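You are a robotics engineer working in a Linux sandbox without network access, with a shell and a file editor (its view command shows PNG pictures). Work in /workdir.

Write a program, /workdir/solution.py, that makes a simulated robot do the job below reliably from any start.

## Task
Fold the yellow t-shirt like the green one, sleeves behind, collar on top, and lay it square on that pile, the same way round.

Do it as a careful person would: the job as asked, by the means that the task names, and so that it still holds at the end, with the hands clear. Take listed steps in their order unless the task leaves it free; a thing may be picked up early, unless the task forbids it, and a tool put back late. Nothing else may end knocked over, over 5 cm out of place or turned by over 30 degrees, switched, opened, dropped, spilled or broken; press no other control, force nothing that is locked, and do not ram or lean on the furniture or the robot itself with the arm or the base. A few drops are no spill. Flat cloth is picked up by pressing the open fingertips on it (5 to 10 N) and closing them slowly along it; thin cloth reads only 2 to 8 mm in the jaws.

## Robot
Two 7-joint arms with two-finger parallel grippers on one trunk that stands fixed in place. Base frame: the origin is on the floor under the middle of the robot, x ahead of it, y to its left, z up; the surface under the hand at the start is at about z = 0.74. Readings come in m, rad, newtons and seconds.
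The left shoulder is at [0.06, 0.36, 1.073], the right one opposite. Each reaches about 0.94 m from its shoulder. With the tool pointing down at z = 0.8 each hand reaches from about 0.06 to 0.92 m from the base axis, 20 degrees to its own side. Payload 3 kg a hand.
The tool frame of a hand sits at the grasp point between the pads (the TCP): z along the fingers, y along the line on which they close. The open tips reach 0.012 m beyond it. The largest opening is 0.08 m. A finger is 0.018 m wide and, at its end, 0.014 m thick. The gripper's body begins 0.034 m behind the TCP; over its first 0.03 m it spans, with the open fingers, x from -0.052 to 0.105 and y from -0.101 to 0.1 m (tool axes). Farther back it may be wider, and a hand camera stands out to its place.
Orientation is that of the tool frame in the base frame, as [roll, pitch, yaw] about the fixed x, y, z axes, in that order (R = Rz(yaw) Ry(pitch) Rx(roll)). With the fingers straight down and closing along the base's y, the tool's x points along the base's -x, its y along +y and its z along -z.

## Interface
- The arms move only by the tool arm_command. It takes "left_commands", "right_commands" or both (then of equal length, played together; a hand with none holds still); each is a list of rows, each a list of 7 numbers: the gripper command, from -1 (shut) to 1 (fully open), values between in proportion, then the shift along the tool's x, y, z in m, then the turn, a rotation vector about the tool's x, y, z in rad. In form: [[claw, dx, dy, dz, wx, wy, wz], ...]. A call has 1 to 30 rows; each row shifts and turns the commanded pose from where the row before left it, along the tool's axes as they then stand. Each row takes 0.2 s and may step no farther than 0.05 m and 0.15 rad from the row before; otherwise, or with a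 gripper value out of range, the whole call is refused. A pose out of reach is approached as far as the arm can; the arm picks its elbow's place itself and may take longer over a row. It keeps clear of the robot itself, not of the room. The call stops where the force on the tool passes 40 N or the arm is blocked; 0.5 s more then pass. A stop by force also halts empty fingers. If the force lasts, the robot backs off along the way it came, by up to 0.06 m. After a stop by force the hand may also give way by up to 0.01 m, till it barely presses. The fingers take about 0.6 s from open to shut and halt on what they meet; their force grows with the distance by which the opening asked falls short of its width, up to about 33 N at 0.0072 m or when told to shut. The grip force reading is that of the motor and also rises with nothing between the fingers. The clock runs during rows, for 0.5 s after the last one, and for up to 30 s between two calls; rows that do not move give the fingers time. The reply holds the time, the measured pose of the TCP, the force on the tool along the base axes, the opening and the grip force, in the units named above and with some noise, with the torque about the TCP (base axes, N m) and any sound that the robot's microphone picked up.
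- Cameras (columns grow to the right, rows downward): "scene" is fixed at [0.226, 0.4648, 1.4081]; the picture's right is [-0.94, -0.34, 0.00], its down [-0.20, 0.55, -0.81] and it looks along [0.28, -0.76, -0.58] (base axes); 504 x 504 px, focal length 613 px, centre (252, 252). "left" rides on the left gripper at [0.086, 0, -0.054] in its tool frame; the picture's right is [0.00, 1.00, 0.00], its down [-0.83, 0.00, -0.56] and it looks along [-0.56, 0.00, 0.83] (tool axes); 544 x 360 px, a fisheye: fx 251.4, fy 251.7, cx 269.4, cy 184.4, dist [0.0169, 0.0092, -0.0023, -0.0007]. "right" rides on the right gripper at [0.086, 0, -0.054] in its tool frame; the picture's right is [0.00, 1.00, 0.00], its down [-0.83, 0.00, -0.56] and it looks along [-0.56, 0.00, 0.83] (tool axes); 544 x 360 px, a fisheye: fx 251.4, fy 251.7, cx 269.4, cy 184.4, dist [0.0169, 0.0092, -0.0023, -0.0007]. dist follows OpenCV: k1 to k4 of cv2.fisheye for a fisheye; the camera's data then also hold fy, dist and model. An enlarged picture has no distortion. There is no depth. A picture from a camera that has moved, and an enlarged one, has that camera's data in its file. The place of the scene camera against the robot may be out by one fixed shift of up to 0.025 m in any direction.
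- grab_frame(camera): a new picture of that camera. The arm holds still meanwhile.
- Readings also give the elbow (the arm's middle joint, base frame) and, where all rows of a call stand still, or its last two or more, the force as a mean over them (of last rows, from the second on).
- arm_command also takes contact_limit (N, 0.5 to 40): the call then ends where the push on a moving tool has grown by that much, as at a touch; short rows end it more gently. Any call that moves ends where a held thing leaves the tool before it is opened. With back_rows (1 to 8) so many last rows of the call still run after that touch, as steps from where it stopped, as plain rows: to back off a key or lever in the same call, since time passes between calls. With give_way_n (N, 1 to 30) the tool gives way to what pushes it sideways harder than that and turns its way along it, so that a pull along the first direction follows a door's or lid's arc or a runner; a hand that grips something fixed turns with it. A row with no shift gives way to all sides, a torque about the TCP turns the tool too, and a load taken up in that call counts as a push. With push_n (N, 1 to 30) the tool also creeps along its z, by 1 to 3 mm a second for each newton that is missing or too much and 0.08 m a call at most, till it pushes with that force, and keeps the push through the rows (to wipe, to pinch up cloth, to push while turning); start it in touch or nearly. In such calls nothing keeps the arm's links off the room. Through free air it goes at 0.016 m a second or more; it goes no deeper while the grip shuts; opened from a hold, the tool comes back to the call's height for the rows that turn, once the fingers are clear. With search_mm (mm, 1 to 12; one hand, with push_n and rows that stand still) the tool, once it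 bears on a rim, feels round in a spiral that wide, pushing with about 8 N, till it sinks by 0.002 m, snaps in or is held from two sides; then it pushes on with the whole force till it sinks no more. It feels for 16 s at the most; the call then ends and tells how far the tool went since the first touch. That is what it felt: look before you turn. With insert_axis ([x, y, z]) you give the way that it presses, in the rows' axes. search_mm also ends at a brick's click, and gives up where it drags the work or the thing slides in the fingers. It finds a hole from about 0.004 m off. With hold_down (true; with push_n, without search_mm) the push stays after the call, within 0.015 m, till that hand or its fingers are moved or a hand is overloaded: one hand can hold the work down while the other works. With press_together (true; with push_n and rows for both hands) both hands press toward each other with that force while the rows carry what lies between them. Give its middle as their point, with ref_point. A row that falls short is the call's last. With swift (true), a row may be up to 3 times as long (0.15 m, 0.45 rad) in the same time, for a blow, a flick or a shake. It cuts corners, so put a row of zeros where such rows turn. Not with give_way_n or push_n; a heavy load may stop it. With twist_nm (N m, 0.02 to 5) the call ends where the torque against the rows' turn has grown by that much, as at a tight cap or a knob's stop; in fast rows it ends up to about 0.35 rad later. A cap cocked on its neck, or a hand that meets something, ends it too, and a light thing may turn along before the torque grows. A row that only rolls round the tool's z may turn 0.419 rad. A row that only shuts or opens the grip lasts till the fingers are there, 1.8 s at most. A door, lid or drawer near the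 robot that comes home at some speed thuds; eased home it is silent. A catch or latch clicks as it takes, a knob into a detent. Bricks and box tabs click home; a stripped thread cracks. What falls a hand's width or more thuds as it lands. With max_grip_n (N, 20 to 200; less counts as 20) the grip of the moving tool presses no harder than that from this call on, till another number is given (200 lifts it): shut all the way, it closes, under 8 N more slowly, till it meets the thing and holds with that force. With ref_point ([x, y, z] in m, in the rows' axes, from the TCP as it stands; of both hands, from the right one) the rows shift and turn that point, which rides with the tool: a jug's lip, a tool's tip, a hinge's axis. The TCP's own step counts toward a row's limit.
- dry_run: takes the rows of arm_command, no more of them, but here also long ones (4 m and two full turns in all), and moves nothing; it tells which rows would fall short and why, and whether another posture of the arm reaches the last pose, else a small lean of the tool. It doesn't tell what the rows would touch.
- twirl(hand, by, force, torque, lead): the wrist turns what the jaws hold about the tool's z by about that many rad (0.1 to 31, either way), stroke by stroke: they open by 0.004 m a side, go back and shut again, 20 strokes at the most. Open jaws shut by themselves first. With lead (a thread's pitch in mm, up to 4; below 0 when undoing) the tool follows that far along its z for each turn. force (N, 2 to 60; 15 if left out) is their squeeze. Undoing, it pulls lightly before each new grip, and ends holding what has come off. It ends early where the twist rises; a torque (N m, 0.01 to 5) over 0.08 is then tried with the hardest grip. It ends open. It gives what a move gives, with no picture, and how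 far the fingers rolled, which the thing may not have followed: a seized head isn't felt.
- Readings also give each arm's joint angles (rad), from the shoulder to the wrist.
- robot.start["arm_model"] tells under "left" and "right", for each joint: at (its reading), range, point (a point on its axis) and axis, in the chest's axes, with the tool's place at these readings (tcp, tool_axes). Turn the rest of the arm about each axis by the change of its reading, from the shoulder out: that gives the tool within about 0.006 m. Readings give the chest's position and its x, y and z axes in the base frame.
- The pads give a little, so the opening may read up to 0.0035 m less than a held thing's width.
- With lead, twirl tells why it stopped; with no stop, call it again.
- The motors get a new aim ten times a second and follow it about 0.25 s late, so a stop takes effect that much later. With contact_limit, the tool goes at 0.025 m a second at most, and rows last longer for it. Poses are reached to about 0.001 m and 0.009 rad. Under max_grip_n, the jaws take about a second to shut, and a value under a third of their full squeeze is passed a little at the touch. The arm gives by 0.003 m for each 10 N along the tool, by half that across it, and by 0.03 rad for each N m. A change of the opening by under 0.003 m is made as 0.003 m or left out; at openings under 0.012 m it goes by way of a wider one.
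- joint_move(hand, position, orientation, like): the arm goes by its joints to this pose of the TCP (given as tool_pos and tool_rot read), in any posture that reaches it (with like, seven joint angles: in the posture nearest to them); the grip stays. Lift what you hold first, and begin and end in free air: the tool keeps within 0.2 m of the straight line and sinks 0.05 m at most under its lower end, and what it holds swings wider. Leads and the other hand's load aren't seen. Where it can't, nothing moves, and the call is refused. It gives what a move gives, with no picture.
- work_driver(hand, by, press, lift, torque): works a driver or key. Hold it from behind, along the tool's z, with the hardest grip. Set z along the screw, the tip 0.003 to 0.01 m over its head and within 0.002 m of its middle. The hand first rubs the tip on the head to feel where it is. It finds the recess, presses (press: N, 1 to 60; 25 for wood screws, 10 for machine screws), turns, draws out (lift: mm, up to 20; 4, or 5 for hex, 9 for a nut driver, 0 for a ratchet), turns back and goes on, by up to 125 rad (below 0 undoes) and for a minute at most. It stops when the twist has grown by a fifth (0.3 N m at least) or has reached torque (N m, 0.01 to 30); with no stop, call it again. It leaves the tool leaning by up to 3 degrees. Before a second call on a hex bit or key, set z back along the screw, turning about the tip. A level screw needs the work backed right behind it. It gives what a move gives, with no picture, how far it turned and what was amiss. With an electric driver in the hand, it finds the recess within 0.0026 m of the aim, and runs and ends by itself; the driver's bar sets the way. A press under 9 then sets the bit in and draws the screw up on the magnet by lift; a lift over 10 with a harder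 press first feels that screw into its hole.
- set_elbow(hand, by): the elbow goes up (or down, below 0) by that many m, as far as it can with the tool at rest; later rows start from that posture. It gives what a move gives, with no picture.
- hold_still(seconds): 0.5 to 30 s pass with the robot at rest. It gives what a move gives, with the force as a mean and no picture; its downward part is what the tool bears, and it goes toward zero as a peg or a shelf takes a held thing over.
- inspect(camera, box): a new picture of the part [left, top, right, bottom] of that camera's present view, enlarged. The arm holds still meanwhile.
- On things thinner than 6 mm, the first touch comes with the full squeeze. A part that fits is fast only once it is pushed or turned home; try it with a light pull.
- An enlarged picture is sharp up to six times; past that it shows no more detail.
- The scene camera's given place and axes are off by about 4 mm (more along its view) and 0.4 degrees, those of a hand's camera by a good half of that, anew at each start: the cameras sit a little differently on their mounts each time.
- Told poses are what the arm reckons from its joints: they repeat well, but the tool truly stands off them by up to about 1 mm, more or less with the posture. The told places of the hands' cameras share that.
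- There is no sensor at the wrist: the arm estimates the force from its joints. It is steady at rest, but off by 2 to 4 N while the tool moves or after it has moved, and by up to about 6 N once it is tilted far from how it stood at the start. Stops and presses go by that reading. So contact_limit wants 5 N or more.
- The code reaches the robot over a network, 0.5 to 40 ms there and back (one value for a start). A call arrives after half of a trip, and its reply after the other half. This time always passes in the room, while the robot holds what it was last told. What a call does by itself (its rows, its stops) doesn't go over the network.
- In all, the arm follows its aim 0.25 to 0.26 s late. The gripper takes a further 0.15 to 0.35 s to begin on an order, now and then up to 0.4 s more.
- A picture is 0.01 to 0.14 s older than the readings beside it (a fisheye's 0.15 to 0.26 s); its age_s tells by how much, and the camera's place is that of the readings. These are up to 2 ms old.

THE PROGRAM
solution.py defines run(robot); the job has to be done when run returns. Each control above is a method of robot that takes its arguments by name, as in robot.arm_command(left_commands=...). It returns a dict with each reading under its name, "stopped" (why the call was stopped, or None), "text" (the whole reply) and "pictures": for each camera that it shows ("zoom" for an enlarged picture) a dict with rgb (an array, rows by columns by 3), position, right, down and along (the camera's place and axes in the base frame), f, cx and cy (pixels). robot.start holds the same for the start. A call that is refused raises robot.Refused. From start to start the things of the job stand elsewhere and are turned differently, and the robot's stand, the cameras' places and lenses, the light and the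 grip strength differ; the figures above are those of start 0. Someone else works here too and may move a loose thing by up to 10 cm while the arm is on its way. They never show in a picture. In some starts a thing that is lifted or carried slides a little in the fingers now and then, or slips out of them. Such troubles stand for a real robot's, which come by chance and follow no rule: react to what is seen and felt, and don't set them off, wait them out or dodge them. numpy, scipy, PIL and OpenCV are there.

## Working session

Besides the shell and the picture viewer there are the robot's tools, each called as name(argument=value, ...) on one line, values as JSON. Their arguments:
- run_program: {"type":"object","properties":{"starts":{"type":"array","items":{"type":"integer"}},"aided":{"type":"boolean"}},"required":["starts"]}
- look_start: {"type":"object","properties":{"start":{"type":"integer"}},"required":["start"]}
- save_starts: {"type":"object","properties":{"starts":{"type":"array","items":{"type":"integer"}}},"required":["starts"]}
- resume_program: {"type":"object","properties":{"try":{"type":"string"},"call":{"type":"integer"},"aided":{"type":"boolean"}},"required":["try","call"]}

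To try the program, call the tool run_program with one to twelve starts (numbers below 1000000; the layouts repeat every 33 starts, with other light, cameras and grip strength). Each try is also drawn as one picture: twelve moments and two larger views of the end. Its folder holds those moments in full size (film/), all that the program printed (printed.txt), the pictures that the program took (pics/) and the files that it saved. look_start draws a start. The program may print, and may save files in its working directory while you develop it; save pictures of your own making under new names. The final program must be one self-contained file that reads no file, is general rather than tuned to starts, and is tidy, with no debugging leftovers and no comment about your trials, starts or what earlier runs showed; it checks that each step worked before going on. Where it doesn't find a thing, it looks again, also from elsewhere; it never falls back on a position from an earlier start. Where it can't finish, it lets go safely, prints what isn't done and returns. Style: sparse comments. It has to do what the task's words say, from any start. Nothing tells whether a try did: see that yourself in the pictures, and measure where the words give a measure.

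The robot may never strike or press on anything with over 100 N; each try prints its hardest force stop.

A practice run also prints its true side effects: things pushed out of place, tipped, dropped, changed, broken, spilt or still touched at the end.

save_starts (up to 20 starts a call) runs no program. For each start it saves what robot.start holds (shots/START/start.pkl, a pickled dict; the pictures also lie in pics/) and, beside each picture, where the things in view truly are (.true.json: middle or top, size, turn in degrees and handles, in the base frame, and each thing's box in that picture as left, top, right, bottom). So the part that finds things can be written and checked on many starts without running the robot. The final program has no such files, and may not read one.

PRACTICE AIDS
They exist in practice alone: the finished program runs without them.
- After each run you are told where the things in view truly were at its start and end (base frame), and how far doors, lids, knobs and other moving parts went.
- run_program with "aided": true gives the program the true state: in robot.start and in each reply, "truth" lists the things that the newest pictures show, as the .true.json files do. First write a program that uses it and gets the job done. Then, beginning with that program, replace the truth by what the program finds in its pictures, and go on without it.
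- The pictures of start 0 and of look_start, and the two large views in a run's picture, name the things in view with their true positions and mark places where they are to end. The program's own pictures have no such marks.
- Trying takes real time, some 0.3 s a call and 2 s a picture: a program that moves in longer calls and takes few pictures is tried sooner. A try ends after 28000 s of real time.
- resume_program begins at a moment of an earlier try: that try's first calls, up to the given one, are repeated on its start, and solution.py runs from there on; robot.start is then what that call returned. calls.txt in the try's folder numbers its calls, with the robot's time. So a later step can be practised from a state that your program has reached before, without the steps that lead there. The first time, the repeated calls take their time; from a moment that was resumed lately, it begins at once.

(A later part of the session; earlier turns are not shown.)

```bash
cd /workdir && sed -n 420,880p dev/sol.py
```

```text
        return r["pictures"]["zoom"]  #D
        return self.ask("inspect", camera=h, box=[int(b) for b in box])["pictures"]["zoom"]

    def close_up(self, h, pic, points, tag=""):
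        """An enlarged picture that takes in these points."""
        size = pic["rgb"].shape[1::-1]
        uv = project(pic, points).clip(0, size)
        lo, hi = np.maximum(uv.min(0) - 14, 0), np.minimum(uv.max(0) + 14, size)
        return self.picture(h, [*lo, *hi], tag) if (hi - lo).min() > 40 else pic


# ---------------------------------------------------------------- pictures

def project(pic, points):
    d = np.asarray(points, float) - pic["position"]
    x, y, z = d @ pic["right"], d @ pic["down"], d @ pic["along"]
    if pic.get("model") == "fisheye":
        r = np.hypot(x, y) + 1e-12
        t = np.arctan2(r, z)
        s = np.where(t < 1.05, t * np.polyval([*pic["dist"][::-1], 1], t * t) / r, 1e6)
    else:
        s = np.where(z > 1e-3, 1 / np.maximum(z, 1e-3), 1e6)
    return np.stack([pic["cx"] + pic["f"] * x * s, pic["cy"] + pic.get("fy", pic["f"]) * y * s], -1)


def at_height(xy, z):
    return np.concatenate([xy, np.full(np.shape(xy)[:-1] + (1,), z)], -1)


def resample(pic, xy, z):
    uv = project(pic, at_height(xy, z)).clip(-9, 9999).astype(np.float32)
    return cv2.remap(pic["rgb"], uv[..., 0], uv[..., 1], cv2.INTER_LINEAR)


def to_px(p):
    return (np.array([X1, Y1]) - p)[..., ::-1] / RES


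def biggest(m):
    n, labels, stats, _ = cv2.connectedComponentsWithStats(m.astype(np.uint8))
    return labels == 1 + np.argmax(stats[1:, 4]) if n > 1 else labels > 0


def opened(m, k):
    return cv2.morphologyEx(m.astype(np.uint8), cv2.MORPH_OPEN, np.ones((k, k), np.uint8)) > 0


def area(m):
    return m.sum() * RES ** 2


def outline(m):
    c = max(cv2.findContours(m.astype(np.uint8), cv2.RETR_EXTERNAL, cv2.CHAIN_APPROX_NONE)[0], key=len)[:, 0]
    return GRID[c[:, 1], c[:, 0]]


def colours(pic, z):
    """Masks on the top view at that height; the table's wood is the reference for the colour cast."""
    f = np.log(cv2.GaussianBlur(resample(pic, GRID, z).astype(np.float32), (0, 0), 0.8) + 2)
    gr, bl, lum = f[..., 1] - f[..., 0], f[..., 2] - f[..., :2].mean(-1), f[..., 1]
    woody = (gr > -0.4) & (gr < 0) & (bl > -0.62) & (bl < -0.15) & (lum > 3.5)
    if woody.sum() < 100:
        raise Trouble("the table is not in view")
    gr, bl = gr - np.median(gr[woody]), bl - np.median(bl[woody])
    return dict(yellow=(bl < -0.36) & (gr > -0.27) & (gr < 0.1), green=(gr > 0.4) & (bl < 0.68), blueness=bl,
                wood=(np.abs(bl) < 0.25) & (np.abs(gr) < 0.12) & (lum > 2.5))


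def cloth_mask(pics, z=TABLE + 0.006):
    seen = [colours(p, z) for p in pics]
    m = np.any([s["yellow"] for s in seen], 0) & ~np.any([opened(s["wood"], 2) for s in seen], 0)
    return ndimage.binary_fill_holes(biggest(opened(m, 3)))


def depth_map(m):
    """Distance from the outline, positive inside."""
    inside, outside = (cv2.distanceTransform(k.astype(np.uint8), cv2.DIST_L2, 5) for k in (m, ~m))
    return RES * np.where(m, inside - 0.5, 0.5 - outside)


def sample(image, p):
    uv = to_px(p)
    return ndimage.map_coordinates(image, [uv[..., 1], uv[..., 0]], order=1, mode="nearest")


def filled(polygon):
    return cv2.fillPoly(np.zeros(GRID.shape[:2], np.uint8), [np.round(16 * to_px(polygon)).astype(np.int32)], 1, shift=4) > 0


def rim(polygon, step=0.005):
    """Points along a polygon and their outward normals."""
    points, normals = [], []
    sign = -np.sign(cv2.contourArea(polygon.astype(np.float32), True))
    for a, b in zip(polygon, np.roll(polygon, -1, 0)):
        n = int(round(norm(b - a) / step))
        points += [a + (b - a) * (k + 0.5) / n for k in range(n)]
        normals += [sign * perp(unit(b - a))] * n
    return np.array(points), np.array(normals)


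def folded(*sides):
    """The pattern with these sides folded in."""
    return np.c_[PATTERN[:, 0], PATTERN[:, 1].clip(-FOLD if -1 in sides else -1, FOLD if 1 in sides else 1)]


def fit_pattern(m, part, near=None, pattern=PATTERN):
    """The pose in which that stretch of the pattern shares most outline with the mask, and how much."""
    depth, shape = depth_map(m), depth_map(filled(pattern + [0.4, 0]))
    points, normals = rim(pattern)
    kept = (points[:, 0] >= part[0]) & (points[:, 0] < part[1])
    points, normals = points[kept], normals[kept]
    cloth = GRID[::5, ::5][m[::5, ::5]]
    inside = GRID[::15, ::15][shape[::15, ::15] > 0.015] - [0.4, 0]
    inside = inside[(inside[:, 0] > part[0] - 0.08) & (inside[:, 0] < part[1] + 0.08) & (np.abs(inside[:, 1]) < 0.13)]

    def score(origins, angle, band):
        axes = Frame([0, 0], angle).axes
        inner, outer = (np.clip(sample(depth, origins[:, None] + (points + s * band * normals) @ axes) / band, -1, 1) for s in (-1, 1))
        stray = np.clip(-sample(shape, (cloth - origins[:, None]) @ axes.T + [0.4, 0]) / 0.02, 0, 1)
        bare = np.clip(-sample(depth, origins[:, None] + inside @ axes) / 0.02, 0, 1)
        return (np.clip((inner - outer) / 2, 0, 1) ** 2).mean(1) - stray.mean(1) - bare.mean(1)

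    C = outline(m)
    N = (np.roll(C, -4, 0) - np.roll(C, 4, 0))[::3]
    N = np.sign(cv2.contourArea(C.astype(np.float32), True)) * np.c_[N[:, 1], -N[:, 0]] / (norm(N)[:, None] + 1e-9)
    guesses = []
    for angle in np.radians(np.arange(0, 360, 5)) if near is None else near + np.radians(np.arange(-24, 25, 4)):
        axes = Frame([0, 0], angle).axes
        i, j = np.nonzero(N @ (normals @ axes).T > 0.94)
        votes = np.histogram2d(*(C[::3][i] - (points @ axes)[j]).T, bins=[np.arange(-0.3, 1.6, 0.01), np.arange(-1.1, 1.2, 0.01)])[0]
        votes = cv2.GaussianBlur(votes, (0, 0), 0.8)
        peaks = np.argwhere((votes == cv2.dilate(votes, np.ones((3, 3)))) & (votes >= 0.4 * votes.max()))
        origins = peaks[np.argsort(-votes[tuple(peaks.T)])[:8]] * 0.01 + [-0.295, -1.095]
        s = score(origins, angle, 0.012)
        guesses.append((s.max(), *origins[s.argmax()], angle))
    simplex = np.vstack([np.zeros(3), np.diag([0.008, 0.008, 0.04])])
    best = min((minimize(lambda v: -score(v[None, :2], v[2], 0.008)[0], guess[1:], method="Nelder-Mead",
                         options=dict(initial_simplex=guess[1:] + simplex, xatol=1e-3, fatol=2e-3))
                for guess in sorted(guesses)[-8:]), key=lambda fit: fit.fun)
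    return Frame(best.x[:2], best.x[2]), -best.fun


def misfit(m, polygon, margin=0.012):
    """Area of the polygon that the cloth leaves bare, and of cloth outside it."""
    depth = depth_map(filled(polygon))
    return area(~m & (depth > margin)), area(m & (depth < -margin))


def neckline(pics, F, z=TABLE + 0.005):
    """How far from the middle line the stitches of the deep front neckline lie, or None if they do not show."""
    r, a = np.meshgrid(np.arange(0.04, 0.088, 0.001), np.linspace(-1.1, 1.1, 120), indexing="ij")
    shifts = np.linspace(-0.028, 0.028, 15)
    scores = np.zeros(len(shifts))
    for pic in pics:
        for k, shift in enumerate(shifts):
            rgb = resample(pic, F.out(np.stack([0.012 + r * np.cos(a), shift + r * np.sin(a)], -1)), z)
            lum = ndimage.gaussian_filter1d(np.log(rgb[..., :2].mean(-1) + 4).reshape(len(r), -1, 4).mean(-1), 1.0, axis=0)
            dark = (np.minimum(lum[:-10], lum[10:]) - lum[5:-5]).clip(-0.03, 0.04)
            total = dark[:, 0]
            for column in dark.T[1:]:
                total = column + np.maximum(total, ndimage.maximum_filter1d(total, 3) - 0.015)
            scores[k] = max(scores[k], total.max() / dark.shape[1])
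    weight = (scores - scores.max() + 0.006).clip(0)
    note("   neck", scores.max(), weight @ shifts / weight.sum())  #D
    return weight @ shifts / weight.sum() if scores.max() > 0.025 else None


def rectangle(m):
    """The frame of the rectangle round the mask, along its longer side, and its size."""
    C = outline(m)
    centre, size, angle = cv2.minAreaRect((1000 * C).astype(np.float32))
    F = Frame(np.array(centre) / 1000, np.radians(angle + 90 * (size[1] > size[0])))
    Q, size = F.into(C), np.sort(size)[::-1] / 1000
    sides = [Q[(np.abs(Q[:, 0]) < 0.35 * size[0]) & (k * Q[:, 1] > 0.3 * size[1])] for k in (1, -1)]
    slope = np.mean([np.polyfit(*q.T, 1)[0] if len(q) > 20 else 0 for q in sides])
    return Frame(F.origin, F.angle + slope), size


def pile_frame(m):
    """The frame of a folded shirt, pointing to the end that has the notch of the collar."""
    F, size = rectangle(m)
    if np.abs(size / 2 - PILE).max() > 0.02:
        return None
    s, t = F.into(GRID[m]).T
    notch = [(k * s)[np.abs(np.abs(t) - 0.05) < 0.012].max() - (k * s)[np.abs(t) < 0.012].max() for k in (1, -1)]
    note("   pile", F.origin, np.degrees(F.angle), size, "notch", np.array(notch))  #D
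    F = Frame(F.origin, F.angle + np.pi * (notch[1] > notch[0]))
    return Frame(F.out([0.005, 0]), F.angle)


def track(pile, m, bare):
    """The pose near the pile's in which its rectangle covers most of the mask and least bare table."""
    gain = (m.astype(np.float32) - bare) / (4 * PILE.prod() / RES ** 2)
    cost = 0.1 * norm(GRID - pile.origin) + (norm(GRID - pile.origin) > 0.13)
    offsets = RES * np.stack(np.meshgrid(*[np.arange(80, -81, -1)] * 2, indexing="ij"), -1)
    fits = []
    for twist in np.radians(np.arange(-20, 21, 2)):
        shape = (np.abs(Frame([0, 0], pile.angle + twist).into(offsets)) < PILE).all(-1)
        score = cv2.filter2D(gain, -1, shape.astype(np.float32)) - cost - 0.02 * abs(twist)
        fits.append((score.max(), *GRID.reshape(-1, 2)[score.argmax()], pile.angle + twist))
    score, x, y, angle = max(fits)
    note("   track", score, x, y, np.degrees(angle), "was", pile.origin, np.degrees(pile.angle))  #D
    return Frame([x, y], angle) if score > 0.4 else None


# ---------------------------------------------------------------- the workplace

class Site:
    """The table's near edge (x) and its edge by the wall (y), the other things on it, and the pile."""

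    def __init__(self, g):
        for x, z in ((0.40, 1.22), (0.55, 1.25), (0.48, 1.1)):
            g.hurry({"left": ([x, 0.12, z + 0.03], down()), "right": ([x + 0.02, -0.26, z], down())})
            seen = [colours(g.picture(h, tag="site"), TABLE) for h in HANDS]
            yellow, wood, green = (np.any([s[k] for s in seen], 0) for k in ("yellow", "wood", "green"))
            shirt, pile = biggest(opened(yellow, 3)), biggest(opened(green, 5))
            if area(shirt) > 0.01 and area(pile) > 0.02:
                break
        else:
            raise Trouble("the shirt or the pile is not in view")
        x, y = GRID[:, 0, 0], GRID[0, :, 1]
        bare = opened(seen[0]["wood"] | shirt | pile, 3)
        self.edge = x[biggest((bare[:, (y > -0.15) & (y < 0.35)].mean(1) > 0.6)[:, None])[:, 0]].min()
        share = (wood & (np.abs(seen[0]["blueness"]) < 0.15) | pile)[(x > self.edge + 0.02) & (x < self.edge + 0.5)].mean(0)
        self.wall = g.wall = y[biggest(((share > 0.4) | (y > GRID[pile][:, 1].mean()))[:, None])[:, 0]].min()
        other = opened(~seen[0]["wood"] & ~ndimage.binary_dilation(shirt, iterations=12), 4)
        other &= (GRID[..., 0] > self.edge + 0.03) & (GRID[..., 0] < min(self.edge + 0.55, 0.9)) & (GRID[..., 1] > 0.15)
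        self.high = GRID[other][:, 1].min(initial=0.5)
        self.pile = Frame(GRID[seen[1]["green"] & pile].mean(0) if area(seen[1]["green"] & pile) > 0.02 else GRID[pile].mean(0), 0)
        self.shirt = GRID[shirt].mean(0)
        self.home = None  # where the pile stood, once it has been slid
        self.line = max(self.edge + 0.16, 0.48)
        note("site", self.edge, self.wall, self.high, self.pile.origin, self.shirt)  #D

    def moved(self, pile):
        """Someone has moved the pile: its place is where they put it."""
        if self.home:
            self.home = Frame(self.home.origin + pile.origin - self.pile.origin, self.home.angle)
        self.pile = pile

    @property
    def low(self):
        return corners(self.pile)[:, 1].max() + 0.012

    def free(self, p, R, width):
        """Whether a hand at this pose is clear of the table, the pile and the wall."""
        finger = width / 2 + 0.035
        hull = p + np.vstack([BODY, [[0, finger, -0.02], [0, -finger, -0.02]]]) @ R.T
        floor = np.where(off_pile(self.pile, hull[:, :2]) < 0.012, PILE_TOP, TABLE)
        return (hull[:, 2] > floor + 0.003).all() and hull[:, 1].min() > self.wall + 0.01


def over_pile(g, site, shift=(0, 0), z=1.12):
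    """Takes the right hand above the pile and returns a close-up of it."""
    c = site.pile.origin + shift
    if g.pos("left")[1] < c[1] + 0.45 or g.pos("left")[2] < 1.0:
        g.hurry({"left": ([0.48, max(c[1] + 0.5, 0.25), 1.2], outward("left"), 1.0)})
    x = np.clip(c[0], 0.45, 0.68)
    g.swing([x, max(c[1] + 0.05, site.wall + 0.2), z], down(-1.5), [0, -0.2, 0.1, 2.1, 0.2, 1.2, 1.5])
    box = c + np.array([[a, b] for a in (-0.2, 0.2) for b in (-0.27, 0.2)])
    return g.close_up("right", g.picture("right", tag="pile"), at_height(box, TABLE), "pile")


def find_pile(g, site):
    for shift, z in (((0, 0), 1.12), ((0, 0.08), 1.25), ((0.1, 0.05), 1.25), ((-0.1, 0.05), 1.25)):
        pic = over_pile(g, site, shift, z)
        m = biggest(opened(colours(pic, PILE_TOP - 0.004)["green"], 5))
        pile = pile_frame(m) if m.any() else None
        if pile:
            site.pile = pile
            step = np.gradient(np.median(colours(pic, TABLE)["blueness"][np.abs(GRID[:, 0, 0] - pile.origin[0]) < 0.1], 0))
            step[np.abs(GRID[0, :, 1] - site.wall) > 0.025] = 0
            if step.max() > 0.03 and pile.origin[1] < site.wall + 0.25:
                site.wall = g.wall = GRID[0, step.argmax(), 1]
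            note("pile", pile.origin, np.degrees(pile.angle), "wall", site.wall, step.max(), [(t["centre"][:2], t["yaw"] + 90) for t in g.robot.grab_frame(camera="right").get("truth") or [] if "folded" in t["name"]])  #D
            return
    raise Trouble("the pile is not in view")


def view(g, site, tag=""):
    """Looks at the shirt with both hands; returns its mask and the close-ups."""
    x, y = site.shirt
    for x, y, z in ((x, y, 1.17), (x, y, 1.27), (0.55, -0.15, 1.27), (0.55, 0.2, 1.27)):
        y = np.clip(y, site.wall + 0.38, 0.25)
        g.hurry({h: ([np.clip(x, 0.48, 0.62), y + SIDE[h] * 0.17, z], outward(h), 1.0) for h in HANDS})
        g.untwist()
        pics = [g.picture(h, tag=tag) for h in HANDS]
        m = cloth_mask(pics)
        if area(m) > 0.012:
            pics = [g.close_up(h, pic, at_height(outline(m), TABLE), tag) for h, pic in zip(HANDS, pics)]
            m = cloth_mask(pics)
            site.shirt = GRID[m].mean(0)
            g.log(tag)  #D
            return m, pics
    raise Trouble("the shirt is not in view")


# ---------------------------------------------------------------- handling cloth

def pinch_pose(site, h, p, across, prefer, width=BITE, floor=TABLE):
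    """The tool rotation that closes most nearly along `across` at p, or None."""
    p = np.array([*p, floor + 0.016])
    azimuth = heading(p - shoulder(h))
    options = []
    for skew in (0, 0.35, -0.35, 0.7, -0.7, 1.2, -1.2):
        for yaw in heading(across) + skew + np.pi * np.arange(-2.5, 3):
            if -3.5 < SIDE[h] * (yaw - azimuth) < 1.7:
                options += [(3 * abs(skew) + abs(wrap(yaw - prefer)) + 2 * abs(tilt), yaw, tilt)
                            for tilt in (0, 0.12, -0.12, 0.24, -0.24, 0.36, -0.36, 0.48, 0.6)]
    for _, yaw, tilt in sorted(options):
        R = down(yaw, tilt)
        if CRAMP < span(h, p, R) < STRETCH - 0.003 and site.free(p, R, width):
            return R


def nip(g, spots, width, top):
    """Presses the open fingers on {hand: (xy, rotation)} and shuts them."""
    claw = claw_of(width)
    g.hurry({h: ([*p, top + 0.12], R, claw) for h, (p, R) in spots.items()})
    g.route({h: ([*p, top + 0.05],) for h, (p, R) in spots.items()},
            {h: ([*p, top + TIP + 0.008 * abs(R[2, 0])],) for h, (p, R) in spots.items()} | {"rows": 3}, {"rows": 2}, slack=0.03)
    g.log("  near")  #D
    press = {} if all(4.5 < g.now[h + "_force"][2] < 10 for h in spots) else dict(push_n=6.0)
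    rows = [[float(c), 0, 0, 0, 0, 0, 0] for c in np.linspace(claw, -1, round(width / 0.009))]
    if g.call("arm_command", **{h + "_commands": rows for h in spots}, **press):
        note("   !! nip", g.now["stopped"], [l[:200] for l in g.now["text"].split("\n") if not l.startswith(("left_", "right_", "chest", "clock", "left joints", "right joints"))])  #D
        g.call("arm_command", **{h + "_commands": rows[-1:] for h in spots})
    g.claw.update({h: -1.0 for h in spots})
    g.log("  shut" + "*" * len(press))  #D


def pinch(g, spots, width=BITE, top=TABLE + 0.001):
    """Tells whether all hands hold cloth; if not, they have let go."""
    nip(g, spots, width, top)
    if all(g.holds(h) for h in spots):
        return True
    release(g, spots)
    return False


def pinch_crease(g, spots):
    """Pinches front and back together, trying farther in where a hand gets less; returns the two points."""
    inward = unit(spots["right"][0] - spots["left"][0])
    for k in range(3):
        nip(g, spots, BITE, TABLE + 0.001)
        spots = {h: (p + 0.016 * SIDE[h] * inward, R) for h, (p, R) in spots.items() if g.width(h) < LAYERS}
        if not spots:
            return np.array([g.pos(h)[:2] for h in HANDS])
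        release(g, spots)
    release(g, HANDS)
    raise Untidy("the fold line could not be pinched")


def release(g, hands, shift=(0, 0)):
    opening = {h: (None, None, claw_of(0.025)) for h in hands} | {"rows": 3}
    g.route(opening, *[{h: (g.pos(h) + [*shift, rise],) for h in hands} for rise in (0.012, 0.08)], slack=0.04)


def line_spots(site, P):
    """Pinches at P[0] (left) and P[1] (right) that close across the line between them, or None."""
    spots = {h: (p, pinch_pose(site, h, p, perp(q - p), heading(q - p))) for h, p, q in zip(HANDS, P, P[::-1])}
    if P[:, 0].min() > site.edge + 0.012 and all(R is not None for _, R in spots.values()):
        return spots


def lay_path(site, start, P, length):
    """The legs that lift the cloth from `start`, shake it, and draw it down to P so that it trails behind by `length`."""
    centre, facing, gap = stance(start)
    end, final, taut = stance(P)
    way = np.sign(length)

    def at(back, height, roll=0.0):
        return pair(end - way * back * toward(final), TABLE + 0.022 + height, final, taut, way * roll)
    middle = np.clip(end - way * (abs(length) + 0.045) * toward(final), [0.5, site.low + 0.17], [0.6, 0.2])
    top = TABLE + abs(length) + 0.05
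    rise = [pair(centre + k * (middle - centre), z, facing + k * (final - facing), gap + k * (taut - gap))
            for k, z in ((0.1, 0.86), (0.4, (0.86 + top) / 2), (0.7, top - 0.04), (1, top))]
    shake = [pair(middle + ahead * toward(final), top + up, final, taut - slack) | {"speed": 0.55}
             for ahead, up, slack in ((0.04, -0.04, 0.06), (-0.03, 0.04, 0))]
    return rise, shake, [at(abs(length) + 0.045, abs(length) + 0.012), at(0.09, 0.06), at(0.03, 0.008, 0.2), at(0.01, 0, 0.3)]


def shake_and_lay(g, site, P, length, shakes=2):
    """Hangs the shirt from both hands, shakes it out, lays it down and lets go."""
    rise, shake, lay = lay_path(site, np.array([g.pos(h)[:2] for h in HANDS]), P, length)
    g.route(*rise, *shake * shakes, speed=0.3, spin=1.6, slack=0.04)
    g.log("  hung")  #D
    check_hold(g, HANDS)
    g.route(lay[0], {"rows": 2}, *lay[1:], slack=0.04)
    g.log("  laid")  #D
    ahead = toward(stance(P)[1])
    site.shirt = P.mean(0) - length / 2 * ahead
    release(g, HANDS, 0.015 * np.sign(length) * ahead)


def check_hold(g, hands):
    if not all(g.holds(h) for h in hands):
        raise Trouble("the cloth slipped out")


def let_go(g, site):
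    """Lays whatever is held on the free part of the table and lifts the open hands."""
    held = [h for h in HANDS if g.holds(h)]
    shut = [h for h in HANDS if g.claw[h] == -1]
    steps = []
    if held and max(g.pos(h)[2] for h in held) > 0.85:
        mid = np.mean([g.pos(h) for h in held], 0)
        x, y, drop = site.line, (site.low + site.high) / 2, min(g.pos(h)[2] for h in shut) - 0.80
        legs = [{h: (g.pos(h) + [x + dx - mid[0], y - mid[1], dz],) for h in shut} for dx, dz in ((0.1, 0), (-0.08, -drop))]
        steps.append(lambda: g.route(*legs, slack=0.1))
        site.shirt = np.array([x, y])
    apart = 0.04 * unit(g.pos("left") - g.pos("right"))
    steps += [lambda: g.route({h: (None, None, claw_of(0.04)) for h in HANDS} | {"rows": 3}),
              lambda: g.route({h: (g.pos(h) + 0.06 * UP,) for h in HANDS}, slack=0.1),
              lambda: g.route({h: (g.pos(h) + SIDE[h] * apart * (g.pos(h)[1] > site.wall + 0.25),) for h in HANDS}, slack=0.1)]
    steps += [lambda h=h: g.route({h: ([*g.pos(h)[:2], max(g.pos(h)[2], 0.9)],)}, {h: ([0.5, 0.22 * SIDE[h], 1.12],)}, slack=0.1)
              for h in HANDS * 2] + [g.tuck_right]
    for step in steps:
        try:
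            step()
        except Trouble:
            pass


# ---------------------------------------------------------------- from the heap to an open shirt

def tip_spot(site, h, m, rank, inset):
    """Where and how to pinch the point of the outline that ranks highest among those in reach."""
    C, P = outline(m)[::2], GRID[m]
    for tip in C[np.argsort(-rank(C))]:
        way = unit(tip - P[norm(P - tip) < 0.045].mean(0))
        p = tip - inset * way
        floor = PILE_TOP if off_pile(site.pile, p) < 0.02 else TABLE
        if p[0] > site.edge + 0.015 and norm(p - shoulder(h)[:2]) < 0.89:
            R = pinch_pose(site, h, p, perp(way), -SIDE[h] * np.pi / 2, 0.042, floor)
            if R is not None:
                return p, R, floor
    raise Trouble("the shirt is out of reach")


def take_tip(g, site, h, m, rank, inset=0.014, thick=0.002):
    p, R, floor = tip_spot(site, h, m, rank, inset)
    return pinch(g, {h: (p, R)}, 0.042, floor + thick)


def string_out(g, site):
    """Shakes out what the left hand holds and draws it along the table."""
    x, y0 = site.line, site.low + 0.06
    y1 = min(y0 + 0.55, site.high - 0.06)
    top, p = TABLE + 0.54, g.pos("left")
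    shake = [{"left": ([x, y0 + 0.1, z],), "speed": 0.6} for z in (top - 0.11, top, top - 0.11, top)]
    g.route({"left": (p + 0.12 * UP,)}, {"left": ([x, y0 + 0.1, top], outward("left")), "speed": 0.35}, *shake,
            {"left": ([x, y0, top - 0.03],)}, spin=2.0, slack=0.04)
    check_hold(g, ["left"])
    g.route({"left": ([x, y1 - 0.04, 0.80],), "speed": 0.3},
            {"left": ([x, y1, 0.775],), "right": ([x - 0.03, y1 - 0.42, 1.13], outward("right")), "speed": 0.4}, spin=2.0)
    site.shirt = np.array([x, y1 - 0.2])


def trail(g, site):
    """The mask of the strung-out shirt and the distance of its points from the left hand."""
```

```bash
cd /workdir && sed -n 880,1325p dev/sol.py
```

```text
    """The mask of the strung-out shirt and the distance of its points from the left hand."""
    pic = g.picture("right", tag="trail")
    m = cloth_mask([pic])
    if area(m) < 0.008:
        raise Trouble("the shirt is not in view")
    hand = g.pos("left")[:2]
    return cloth_mask([g.close_up("right", pic, at_height(outline(m), TABLE), "trail")]), lambda P: norm(P - hand) * (P[:, 1] < hand[1])


def spread(g, site):
    """Lays out what both hands hold by its ends, drawing it away from the robot."""
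    gap = norm(g.pos("left") - g.pos("right")) + 0.005
    x, y = np.clip(site.edge + 0.42, 0.74, 0.83), min((site.low + site.high) / 2, site.low + 0.32)
    shake_and_lay(g, site, np.array([[x, y + gap / 2], [x, y - gap / 2]]), 0.29)


def unfold(g, site, m, way):
    """What trails farthest behind a held point is a corner; two such corners lie across the shirt.
    Begins at the tip that lies that way, and tells whether the shirt was spread."""
    g.tuck_right()
    if not take_tip(g, site, "left", m, lambda C: C @ way, 0.018, 0.013):
        return False
    for k in range(4):
        string_out(g, site)
        m, distance = trail(g, site)
        note("length", distance(outline(m)).max())  #D
        if distance(outline(m)).max() > (0.43, 0.39, 0.36, 0.3)[k]:
            break
        release(g, ["left"])
        g.tuck_right()
        if not take_tip(g, site, "left", m, distance):
            return False
    for inset in (0.014, 0.026):
        if take_tip(g, site, "right", m, distance, inset):
            spread(g, site)
            return True
        g.hurry({"right": ([site.line - 0.03, g.pos("left")[1] - 0.42, 1.13], outward("right"))})
        m, distance = trail(g, site)
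    release(g, ["left"])
    return False


# ---------------------------------------------------------------- laying it flat

def cloth_end(m, F, q, way):
    """The point where the cloth ends, going from q along `way`, all in that frame."""
    steps = q + np.arange(0, 0.2, 0.001)[:, None] * way
    return steps[(sample(m.astype(float), F.out(steps)) > 0.5).argmin()]


def sag(m, F, t):
    """How far the cloth's shoulder lies inside the pattern's, at this distance from the middle line."""
    return cloth_end(m, F, [0.1, t], [-1, 0])[0] - np.interp(abs(t), HALF[2:7, 1], HALF[2:7, 0])


def shoulder_spots(m, F, widest):
    """On each shoulder, the outermost point up to which it lies flat."""
    out = [next((t for t in k * np.arange(widest, 0.1, -0.015) if sag(m, F, t) < 0.012), k * 0.09) for k in (1, -1)]
    return np.array([cloth_end(m, F, [0.1, t], [-1, 0]) + [0.014, 0] for t in out])


def hem_spots(m, F):
    Q, spots = F.into(GRID[m]), []
    for k in (1, -1):
        near = Q[np.argsort(norm(Q - HEM * [1, k]))[:1000]]
        spots.append(near[np.argmax(near @ [1, k])] - [0.013, 0.018 * k])
    return np.array(spots)


def plan_lay(g, site, source, kept, front):
    """Where to lay the shirt, held at these two of its points: face up if that can be, and in reach for the next pinch."""
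    free, others = (0, SHOULDERS) if kept[0, 0] > LENGTH / 2 else (LENGTH, HEM_CORNERS)
    trail = free - kept[0, 0]
    origins = np.stack(np.meshgrid(np.arange(0.3, 0.95, 0.02), np.arange(-0.3, 0.5, 0.02)), -1).reshape(-1, 1, 2)
    options = []

    def overhang(P, margin):
        return (site.edge + margin - P[..., 0].min(1)).clip(0)
    for face_up in (True, False):
        held = kept * [1, 1 if face_up == front else -1]
        for angle in np.radians(np.arange(0, 360, 10)):
            axes = Frame([0, 0], angle).axes
            parts = held + [1.1 * trail, 0], held, held - [0.3 * trail, 0], PATTERN, others, CREASE
            start, end, ahead, cloth, ends, crease = (origins + q @ axes for q in parts)
            again = np.minimum(burden(ends, 0.79), burden(ends[:, ::-1], 0.79)) + 10 * overhang(ends, 0.04)
            then = 2 * burden(crease, 0.79) + 10 * overhang(crease, 0.05) + 0.3 * again if face_up else 2 * again + 1
            cost = (burden(start, 0.87) + burden(end, 0.86) + then + 5 * overhang(end, 0.02) + 0.5 * overhang(cloth, 0)
                    + 30 * (0.04 - off_pile(site.pile, ahead).min(1)).clip(0)
                    + 5 * (site.low + 0.03 - cloth[..., 1].min(1)).clip(0) + 5 * (cloth[..., 1].max(1) - site.high + 0.03).clip(0))
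            k = cost.argmin()
            options.append((cost[k], end[k], -trail * np.sign(held[0, 1]), angle, face_up))
    options.sort(key=lambda option: option[0])
    best = next((option for option in options[:14] if g.possible(*sum(lay_path(site, source, *option[1:3]), []))), options[0])
    note("  plan", best[0], best[1], best[2], np.degrees(best[3]), best[4])  #D
    return best[1:]


def hold_and_lay(g, site, F, Q, front):
    """Shakes the shirt out by the shoulders or by the hem at Q; returns its new heading and whether it is face up."""
    by_hem = Q[0, 0] > LENGTH / 2
    Q = min(Q, Q[::-1], key=lambda order: burden(F.out(order), 0.79))
    spots = line_spots(site, F.out(Q))
    if spots is None:
        return None
    gap = norm(Q[0] - Q[1])
    gap += np.clip(2 * HEM_CORNERS[0, 1] - gap, 0.004, 0.02) if by_hem else 0.004
    kept = np.c_[(HEM_CORNERS if by_hem else SHOULDERS)[:, 0], np.sign(Q[:, 1]) * gap / 2]
    P, length, angle, face_up = plan_lay(g, site, F.out(Q), kept, front)
    if not pinch(g, spots):
        return F.angle, front
    shake_and_lay(g, site, P, length)
    return angle, face_up


def flatten(g, site, tries):
    """Gets the shirt flat and face up; returns the pinches on its near fold line."""
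    laid, fanned, holds = None, False, []
    for attempt in tries:
        m, pics = view(g, site, "flat")
        top, top_fit = fit_pattern(m, TOP, laid and laid[0])
        angle = top.angle if top_fit > 0.6 or not (laid or fanned) else laid[0] if laid else np.pi
        hem, hem_fit = fit_pattern(m, BOTTOM, angle)
        neck = neckline(pics, top)
        front = neck is not None or TOP in holds and laid[1] and (top_fit < 0.6 or holds[-1] == TOP)
        off = top.into(hem.out([LENGTH, 0])) - [LENGTH, 0]
        hem_open = hem_fit > 0.42 and abs(wrap(hem.angle - angle)) < 0.4 and area(m) > 0.095
        aligned = hem_open and abs(wrap(hem.angle - top.angle)) < 0.15 and (np.abs(off) < [0.05, 0.04]).all()
        # A collar that has hung free cannot be turned in, though the sleeves may be.
        top_open = top_fit > (0.4 if aligned and holds[-1:] == [BOTTOM] else 0.53)
        smooth = max(abs(sag(m, top, t)) for t in (0.07, 0.085, 0.1)) < 0.01 and misfit(m, top.out(PATTERN))[0] < 0.015
        note("fit top", top_fit, top.origin, np.degrees(top.angle), "hem", hem_fit, np.degrees(hem.angle), "off", off, "area", area(m), "bare/stray", 1e4 * np.array(misfit(m, top.out(PATTERN))).round(4), "front", front, "smooth", smooth)  #D
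        if aligned and top_open and smooth and neck is not None and top.axis[1] > 0:
            spots = line_spots(site, np.array([hem.out(CREASE[0]), top.out(CREASE[1] + [0, neck])]))
            if spots:
                return spots
        grips = [(TOP, top, shoulder_spots(m, top, 0.135 if front else 0.12))] * int(top_open)
        if hem_open:
            grips.insert(0 if holds[-1:] == [TOP] else 1, (BOTTOM, hem, hem_spots(m, hem)))
        for part, F, Q in grips if len(holds) < 6 else []:
            note("  hold", part, Q)  #D
            laid = hold_and_lay(g, site, F, Q, front)
            if laid:
                fanned, holds = False, holds + [part]
                break
        else:
            # A corner that has hung free lies nearest to the robot.
            laid, fanned, holds = None, unfold(g, site, m, toward(3.5 if fanned else 2.1 * attempt - 0.1)), []
    raise Trouble("the shirt would not lie flat")


# ---------------------------------------------------------------- tucking the sides under

def tuck_near_side(g, site, spots):
    """Hangs the shirt by its near fold line; drawn toward the robot, it comes to lie on the short flap."""
    gap = stance(pinch_crease(g, spots))[2] + 0.008
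    x, y = max(0.44, site.edge + 0.03), strip_place(site) + CREASE[1, 0]
    shake_and_lay(g, site, np.array([[x + CREASE[1, 1] - CREASE[0, 1], y + gap], [x, y]]), -FOLD - CUFF[1], 0)


def strip_sides(m, F, side, stations):
    return np.array([side * cloth_end(m, F, [s, 0], [0, side])[1] for s in stations])


def tuck_far_side(g, site):
    """Lifts the far fold line till its flap hangs free, and lays it down again on the flap."""
    m, pics = view(g, site, "one")
    F, score = fit_pattern(m, WHOLE, np.pi / 2, folded(1))
    neck = neckline(pics, F)
    stations = np.linspace(0.09, 0.37, 5)
    sides = strip_sides(m, F, 1, stations)
    bare, stray = misfit(m, F.out(folded(1)))
    note("one", score, F.origin, np.degrees(F.angle), "sides", sides, "bare/stray cm2", 1e4 * bare, 1e4 * stray)  #D
    if neck is None or np.abs(sides - FOLD).max() > 0.025 or bare > 0.008 or stray > 0.002:
        raise Untidy("the first fold is untidy")
    Q = np.c_[CREASE[:, 0], np.polyval(np.polyfit(stations, sides, 1), CREASE[:, 0]) - 2 * CREASE[:, 1]]
    Q[1, 1] += 0.4 * (neck - CREASE[1, 1] - Q[1, 1])
    Q[0, 1] += np.clip(cloth_end(m, F, [0.38, 0], [0, -1])[1] + 0.072 - Q[0, 1], -0.008, 0.012)
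    Q[0, 0] += cloth_end(m, F, [0.33, Q[0, 1]], [1, 0])[0] - LENGTH
    spots = line_spots(site, F.out(Q))
    if spots is None:
        raise Untidy("the far side is out of reach")
    centre, facing, gap = stance(pinch_crease(g, spots))

    def at(back, height, roll=0.0):
        legs = pair(centre, 0, facing, gap + 0.008, roll)
        return {h: ([*(p[:2] - (slack + k * back) * toward(facing)), TABLE + 0.022 + k * height], R)
                for (h, (p, R, _)), k, slack in zip(legs.items(), (0.9, 1), (0.002, 0.008))}
    g.route(at(0.02, 0.03), at(0.15, 0.15), {"rows": 3}, speed=0.15, slack=0.03)
    g.log("  up")  #D
    check_hold(g, HANDS)
    g.route(at(0.14, 0.13), at(0.065, 0.05, 0.1), at(0.018, 0.006, 0.25), at(0, 0, 0.3), speed=0.15, slack=0.03)
    g.log("  tucked")  #D
    site.shirt = F.out([LENGTH / 2, 0])
    release(g, HANDS, 0.015 * toward(facing))


def find_strip(g, site):
    """The frame of the strip on its middle line, and its mask."""
    m, pics = view(g, site, "strip")
    F, score = fit_pattern(m, WHOLE, np.pi / 2, folded(1, -1))
    stations = np.linspace(0.07, 0.38, 5)
    near, far = (strip_sides(m, F, side, stations) for side in (1, -1))
    slope, offset = np.polyfit(stations, (near - far) / 2, 1)
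    F = Frame(F.out([0, offset]), F.angle + slope)
    neck = neckline(pics, F, TABLE + 0.01)
    bare, stray = misfit(m, F.out(folded(1, -1)), 0.015)
    note("strip", score, F.origin, np.degrees(F.angle), "widths", near + far, "bare/stray cm2", 1e4 * bare, 1e4 * stray)  #D
    if abs(neck or 0) > 0.022 or np.abs(near + far - 2 * FOLD).max() > 0.024 or bare > 0.0015 or stray > 0.0006:
        raise Untidy("the side folds are untidy")
    return F, m


# ---------------------------------------------------------------- sliding the pile

def plan_stroke(site, goal):
    """The stroke that gets the pile nearest to the goal: hooking it toward the robot's middle, or pushing it away."""
    pile, angle = site.pile, facing_pile(site.pile)[0]
    need, options = goal - pile.origin, []
    for k in range(4):
        yaw, facing, hooked = angle - k % 2 * np.pi / 2, angle + k * np.pi / 2, k in (1, 2)
        R, gap = down(yaw, -0.2 if hooked else -0.38), (0.024, 0.017)[k % 2]
        for skew in np.linspace(-0.4, 0.4, 17):
            way = toward(facing + skew)
            start = pile.origin - (PILE[k % 2] + gap) / np.cos(skew) * way
            clear = start[1] > site.wall + max(0.034, 0.135 * abs(np.cos(yaw))) and start[0] > 0.36
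            if clear and need @ way > 0.012 and span("right", [*start, 0.763], R) < STRETCH + 0.012:
                options.append((start, way, need @ way, (gap - 0.011) / np.cos(skew), R, yaw, TABLE + (0.024 if hooked else 0.0175)))
    return max(options, key=lambda option: option[2], default=None)


def stroke(g, site, goal):
    """Slides the pile toward the goal with two fingertips on one of its sides; tells whether there was one to use."""
    plan = plan_stroke(site, goal)
    if plan is None:
        return False
    start, way, length, lead, R, yaw, z = plan
    note("stroke", start, way, length, np.degrees(yaw))  #D
    above = [start[0], max(start[1], site.wall + 0.16), 0.9]
    if start[1] < site.wall + 0.25:
        g.swing(above, R, [1.1, 0.7, -1.1, 2.3, 0.9, 0.7, -yaw - 0.6], -0.18)
    else:
        g.hurry({"right": ([*start, 1.0], R)}, {"right": (above,)})
    end = start + way * (length + lead)
    try:
        g.spare_wall(g.plan([{"right": ([*p, z],)} for p in (start, end)], 0.2, 1)[0])
        g.route({"right": ([*start + [0, 0.02 * (start[1] < site.wall + 0.1)], 0.83], R, claw_of(0.07))}, speed=0.15)
        g.route({"right": ([*start, 0.81],)}, {"right": ([*start, z],)}, speed=0.05, spin=0.5, contact_limit=12)
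        g.log("  down")  #D
        g.route({"right": ([*end, z],)}, speed=0.05, contact_limit=20)
        g.log("  slid")  #D
        site.pile = Frame(site.pile.origin + length * way, site.pile.angle)
        g.route({"right": (g.pos("right") + [*-0.015 * way, 0.006],)})
    except Trouble:
        pass
    x, y, _ = g.pos("right")
    g.route({"right": ([x, y + 0.003, 0.87],)}, {"right": ([x, max(y, site.wall + 0.22), 0.92],)}, slack=0.03)
    return True


def facing_pile(pile):
    """The heading of the hands over the pile, and 1 where the collar lies that way."""
    way = 1 if pile.axis[0] > 0 else -1
    return heading(way * pile.axis), way


def laying(pile):
    """Legs that hang the doubled strip beyond the pile's collar end and draw it over the pile."""
    return [pair(pile.out([s, 0]), PILE_TOP + height, facing_pile(pile)[0], GAP + 0.004, 0, TILTS)
            for s, height in ((0.15, 0.262), (0.145, 0.215), (0.11, 0.198), (-0.018, 0.074), (-0.068, 0.04), (-0.09, 0.03))]


def strain(site, pile):
    """By how much the hands would be short of reach or of room at a pile in that place."""
    left, right = (np.array([leg[h][0] for leg in laying(pile)]) for h in HANDS)
    far = norm(left[:, :2] - shoulder("left")[:2]) - 0.825 - 0.35 * (left[:, 2] - PILE_TOP)
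    return max(0, far.max()) + max(0, site.wall + 0.2 - right[:, 1].min()) + 0.5 * max(0, 0.36 - right[:, 0].min())


def pile_goal(site, obstacle=None):
    """The nearest place for the pile that both hands reach and that is clear of the obstacle's points."""
    here = site.pile

    def cost(shift):
        pile = Frame(here.origin + shift, here.angle)
        over = max(0, min(site.edge + 0.005, corners(here)[:, 0].min()) - corners(pile)[:, 0].min())
        crowd = 0 if obstacle is None else max(0, 0.022 - off_pile(pile, obstacle).min())
        skew = abs(wrap(heading(shift) - facing_pile(here)[0] - np.pi / 2)) * shift.any()
        return norm(shift) + 10 * strain(site, pile) + 30 * (over + crowd) + 0.05 * (skew > 0.35)
    shifts = (np.array([a, b]) for a in 0.015 * np.arange(-12, 5) for b in 0.015 * np.arange(18))
    return here.origin + min((v for v in shifts if v @ toward(facing_pile(here)[0] - 0.35) <= 0), key=cost)


def strip_place(site):
    """The y for the collar that leaves room for the pile."""
    low = max(site.low, corners(Frame(pile_goal(site), site.pile.angle))[:, 1].max() + 0.012)
    return min(max(low + 0.06, -0.1), site.high - 0.015 - LENGTH)


def fetch_pile(g, site, F):
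    """Slides the pile into the reach of both hands; tells whether it had to."""
    obstacle = F.out(rim(np.array([[-0.045, 0.1], [LENGTH, 0.1], [LENGTH, -0.1], [-0.045, -0.1]]))[0])
    for k in range(5):
        meant = site.pile
        find_pile(g, site)
        if k == 0:
            found, site.pile = site.pile, meant
            site.moved(found)
        goal = pile_goal(site, obstacle)
        note("goal", goal, "strain", strain(site, site.pile))  #D
        if strain(site, site.pile) < 0.012 or k == 4:
            break
        site.home = site.home or site.pile
        if not stroke(g, site, goal):
            break
    if strain(site, site.pile) > 0.05:
        raise Trouble("the pile could not be brought within reach")


def return_pile(g, site):
    """Slides the pile back to where it stood; returns how far from there it ends."""
    if site.home is None:
        return 0.0
    for _ in range(4):
        if norm(site.home.origin - site.pile.origin) < 0.022 or not stroke(g, site, site.home.origin):
            break
        seen = colours(over_pile(g, site, z=1.2), PILE_TOP + 0.01)
        site.pile = track(site.pile, seen["green"] | seen["yellow"], seen["wood"]) or site.pile
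        note("back", site.pile.origin, "home", site.home.origin, [t for t in g.robot.grab_frame(camera="right").get("truth") or [] if "t-shirt" in t["name"]])  #D
    return norm(site.home.origin - site.pile.origin)


# ---------------------------------------------------------------- onto the pile

def lift_strip(g, site, F, P):
    """Lifts the strip by its middle, peeling the upper half off the table, and turns it to face the pile's way."""
    (centre, facing, gap), final = stance(P), facing_pile(site.pile)[0]
    beside = np.array([np.clip(site.pile.origin[0] + 0.05, 0.55, 0.65), site.pile.origin[1] + 0.2])
    top = centre - 0.15 * F.axis
    g.route(*[pair(centre - along * F.axis, z, facing, gap + 0.004, 0, TILTS) for along, z in ((0.01, 0.79), (0.1, 0.9), (0.15, 0.97), (0.15, 1.02))],
            speed=0.15, slack=0.03)
    g.log("  hung")  #D
    check_hold(g, HANDS)
    g.route(pair(beside, 1.12, final, gap + 0.004, 0, TILTS), speed=0.15, spin=0.7, slack=0.03)
    g.log("  turned")  #D


def take_middle(g, site):
    """Pinches all layers of the strip on both sides of its middle; returns its frame and the two points."""
    for _ in range(3):
        F, m = find_strip(g, site)
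        middle = np.mean([cloth_end(m, F, [MIDDLE, 0], [0, k]) for k in (-1, 1)], 0)
        Q = middle + [[0, -GAP / 2], [0, GAP / 2]]
        P = F.out(Q)[::facing_pile(site.pile)[1]]
        centre, facing, gap = stance(P)
        note("  spots", Q)  #D
        approach = [pair(centre, 0.97, facing / 2, gap + 0.12, 0, TILTS, claw_of(0.064)), pair(centre, 0.87, facing, gap + 0.02, 0, TILTS)]
        g.hurry(*approach)
        nip(g, {h: (np.array(p[:2]), R) for h, (p, R, _) in pair(centre, 0, facing, gap, 0, TILTS).items()}, 0.064, TABLE + 0.002)
        if min(map(g.width, HANDS)) > LAYERS:
            return F, P
        g.route({h: (None, None, claw_of(0.064)) for h in HANDS} | {"rows": 4})
        g.hurry(*approach[::-1])
    raise Untidy("the strip could not be pinched")


def stack(g, site):
    """Lays the doubled strip on the pile."""
    fetch_pile(g, site, find_strip(g, site)[0])
    F, P = take_middle(g, site)
    lift_strip(g, site, F, P)
    for _ in range(3):
        g.route(laying(site.pile)[0], {"rows": 3}, speed=0.12, spin=0.8, slack=0.03)
        seen = colours(g.picture("right", tag="lower"), PILE_TOP - 0.004)
        pile = track(site.pile, seen["green"], seen["wood"])
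        if pile is None or norm(pile.origin - site.pile.origin) < 0.018:
            break
        site.moved(pile)
        if strain(site, pile) > 0.05:
            raise Trouble("the pile was moved out of reach")
    check_hold(g, HANDS)
    [g.picture(h, tag="lower") for h in ("left",)]  #D
    g.route(*laying(site.pile)[1:], speed=0.1, slack=0.03)
    g.log("  upper")  #D
    [g.picture(h, tag="upper") for h in HANDS]  #D
    site.shirt = site.pile.origin
    release(g, HANDS, -0.032 * site.pile.axis)
    g.hurry({"left": (g.pos("left") + [0.05, 0.25, 0.2],), "right": (g.pos("right") + [0.08, 0.04, 0.15],)})


def check_packet(g, site):
    """Measures the packet's edges and size against the pile's, and how far anything but the collar sticks out of it."""
    pic = over_pile(g, site, z=1.2)
    m = cloth_mask([pic], PILE_TOP + 0.014)
    if area(m) < 0.02:
        raise Untidy("the shirt is not on the pile")
    Q = site.pile.into(GRID[m])
    edges = np.array([Q.max(0), -Q.min(0)]) - PILE
    lo, hi = np.percentile(Q, [10, 90], axis=0)
    sticking = (edges + PILE - [hi, -lo] - (hi - lo) / 8).flat[1:].max()
    bare = misfit(m, corners(site.pile), 0.025)[0]
    green = area(opened(colours(pic, PILE_TOP)["green"], 3))
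    note("packet edges", edges.T, "size", edges.sum(0), "sticking", sticking, "bare/green", 1e4 * bare, 1e4 * green)  #D
    if max(np.abs(edges).max(), np.abs(edges.sum(0)).max()) > 0.023 or sticking > 0.015 or bare > 0.001 or green > 0.009:
        raise Untidy("the shirt does not lie square on the pile")


def fold(g, site):
    """Takes the steps in turn, going back where one fails; returns what went wrong in the end, if anything."""
    tries = iter(range(24))
    steps = [lambda g, site: tuck_near_side(g, site, flatten(g, site, tries)), tuck_far_side, stack, check_packet]
    k, failures = 0, []
    while k < len(steps):
        try:
            steps[k](g, site)
            k += 1
        except Trouble as why:
            note("TROUBLE", why)  #D
            if not isinstance(why, Untidy):
                let_go(g, site)
            if len(failures) > 12 or g.now["clock"] > PATIENCE:
                return why
            failures.append(k)
            if isinstance(why, Untidy) or failures[-3:] == [k] * 3:
                k = 0


def run(robot):
    g = Rig(robot)
    try:
        site = Site(g)
        find_pile(g, site)
    except Trouble as why:
        print(f"Not done, nothing was touched: {why}.")
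        return
    problem = fold(g, site)
    try:
        off = return_pile(g, site)
        g.tuck_right()
        g.hurry({h: (None, None, 1.0) for h in HANDS} | {"left": ([0.4, 0.3, 1.2], outward("left"), 1.0)})
        if off > 0.04:
            print(f"Not done: the pile is {100 * off:.0f} cm from where it stood.")
    except Trouble as why:
        let_go(g, site)
        print(f"Not done: the pile may not be back in its place: {why}.")
    g.log("end")  #D
    print(f"Not done: the shirt is not folded on the pile: {problem}." if problem else "The shirt lies folded on the pile.")
```

```bash
cd /workdir && ls; ls runs 2>/dev/null | tail -15; cat dev/ls.sh; cat dev/pkv.py
```

```text
dev
pics
runs
shots
solution.py
start0
032_start32
032_start8
032_start9
033_start100
033_start101
033_start103
033_start104
033_start106
033_start108
033_start109
033_start111
033_start115
033_start120
033_start122
033_start99
#!/bin/bash
r=$1; shift
for s in "$@"; do echo "=== $s"; grep -e shut -e TROUBLE -e '^fit' -e '^length' -e '^one [0-9]' -e '^strip [0-9]' -e '^packet' -e '^stroke' -e '^back' -e '!!' -e dry -e '^site [0-9]' runs/${r}_start$s/log.txt | sed -e 's/ F\[[^]]*\]//g' -e 's/ el .*//' -e 's/\[{.*//' -e 's/\[ /[/g; s/  */ /g' -e 's/bare.stray\( cm2\)\?/bs/' -e 's/ | r \[0.3[23]9\? -0.30\?1\? 1.1[45][^|]*//' | cut -c1-${W:-170}; done
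"""all packet checks of runs: pkv.py run start..."""
import sys,glob,pickle,re; sys.path.insert(0,'/workdir/dev')
import sol; from sol import *
ims=[];W=380
for st in sys.argv[2:]:
    d=f'runs/{sys.argv[1]}_start{st}'; t=open(d+'/log.txt').read()
    fs=sorted(glob.glob(d+'/v*.pkl'))
    ks=[i for i,f in enumerate(fs) if 'upper_r' in f]
    for k,pk in zip(ks,re.finditer('^packet.*',t,re.M)):
        pic=pickle.load(open([f for f in fs[k:] if 'pile_rz' in f][0],'rb'))
        m=re.findall(r'^pile \[([-\d.]+), ([-\d.]+)\] ([-\d.]+) wall',t[:pk.start()],re.M)[-1]
        P=Frame([float(m[0]),float(m[1])],np.radians(float(m[2])))
        s,u=np.meshgrid(np.linspace(0.16,-0.16,W),np.linspace(0.16,-0.16,W),indexing='ij')
        im=resample(pic,P.out(np.stack([s,u],-1)),0.796)[...,::-1].copy(); q=W/0.32
        im=cv2.convertScaleAbs(im,alpha=150/np.percentile(im[...,2],60))
        cv2.rectangle(im,(int(W/2-0.0945*q),int(W/2-0.1145*q)),(int(W/2+0.0945*q),int(W/2+0.1145*q)),(255,0,0),1)
        cv2.putText(im,st+' stick '+re.search('sticking ([-\d.]+)',pk.group())[1],(3,14),0,0.55,(255,255,255),2); ims.append(im)
while len(ims)%5: ims.append(np.zeros_like(ims[0]))
cv2.imwrite('dev/m1.png',np.vstack([np.hstack(ims[k:k+5]) for k in range(0,len(ims),5)]))
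```

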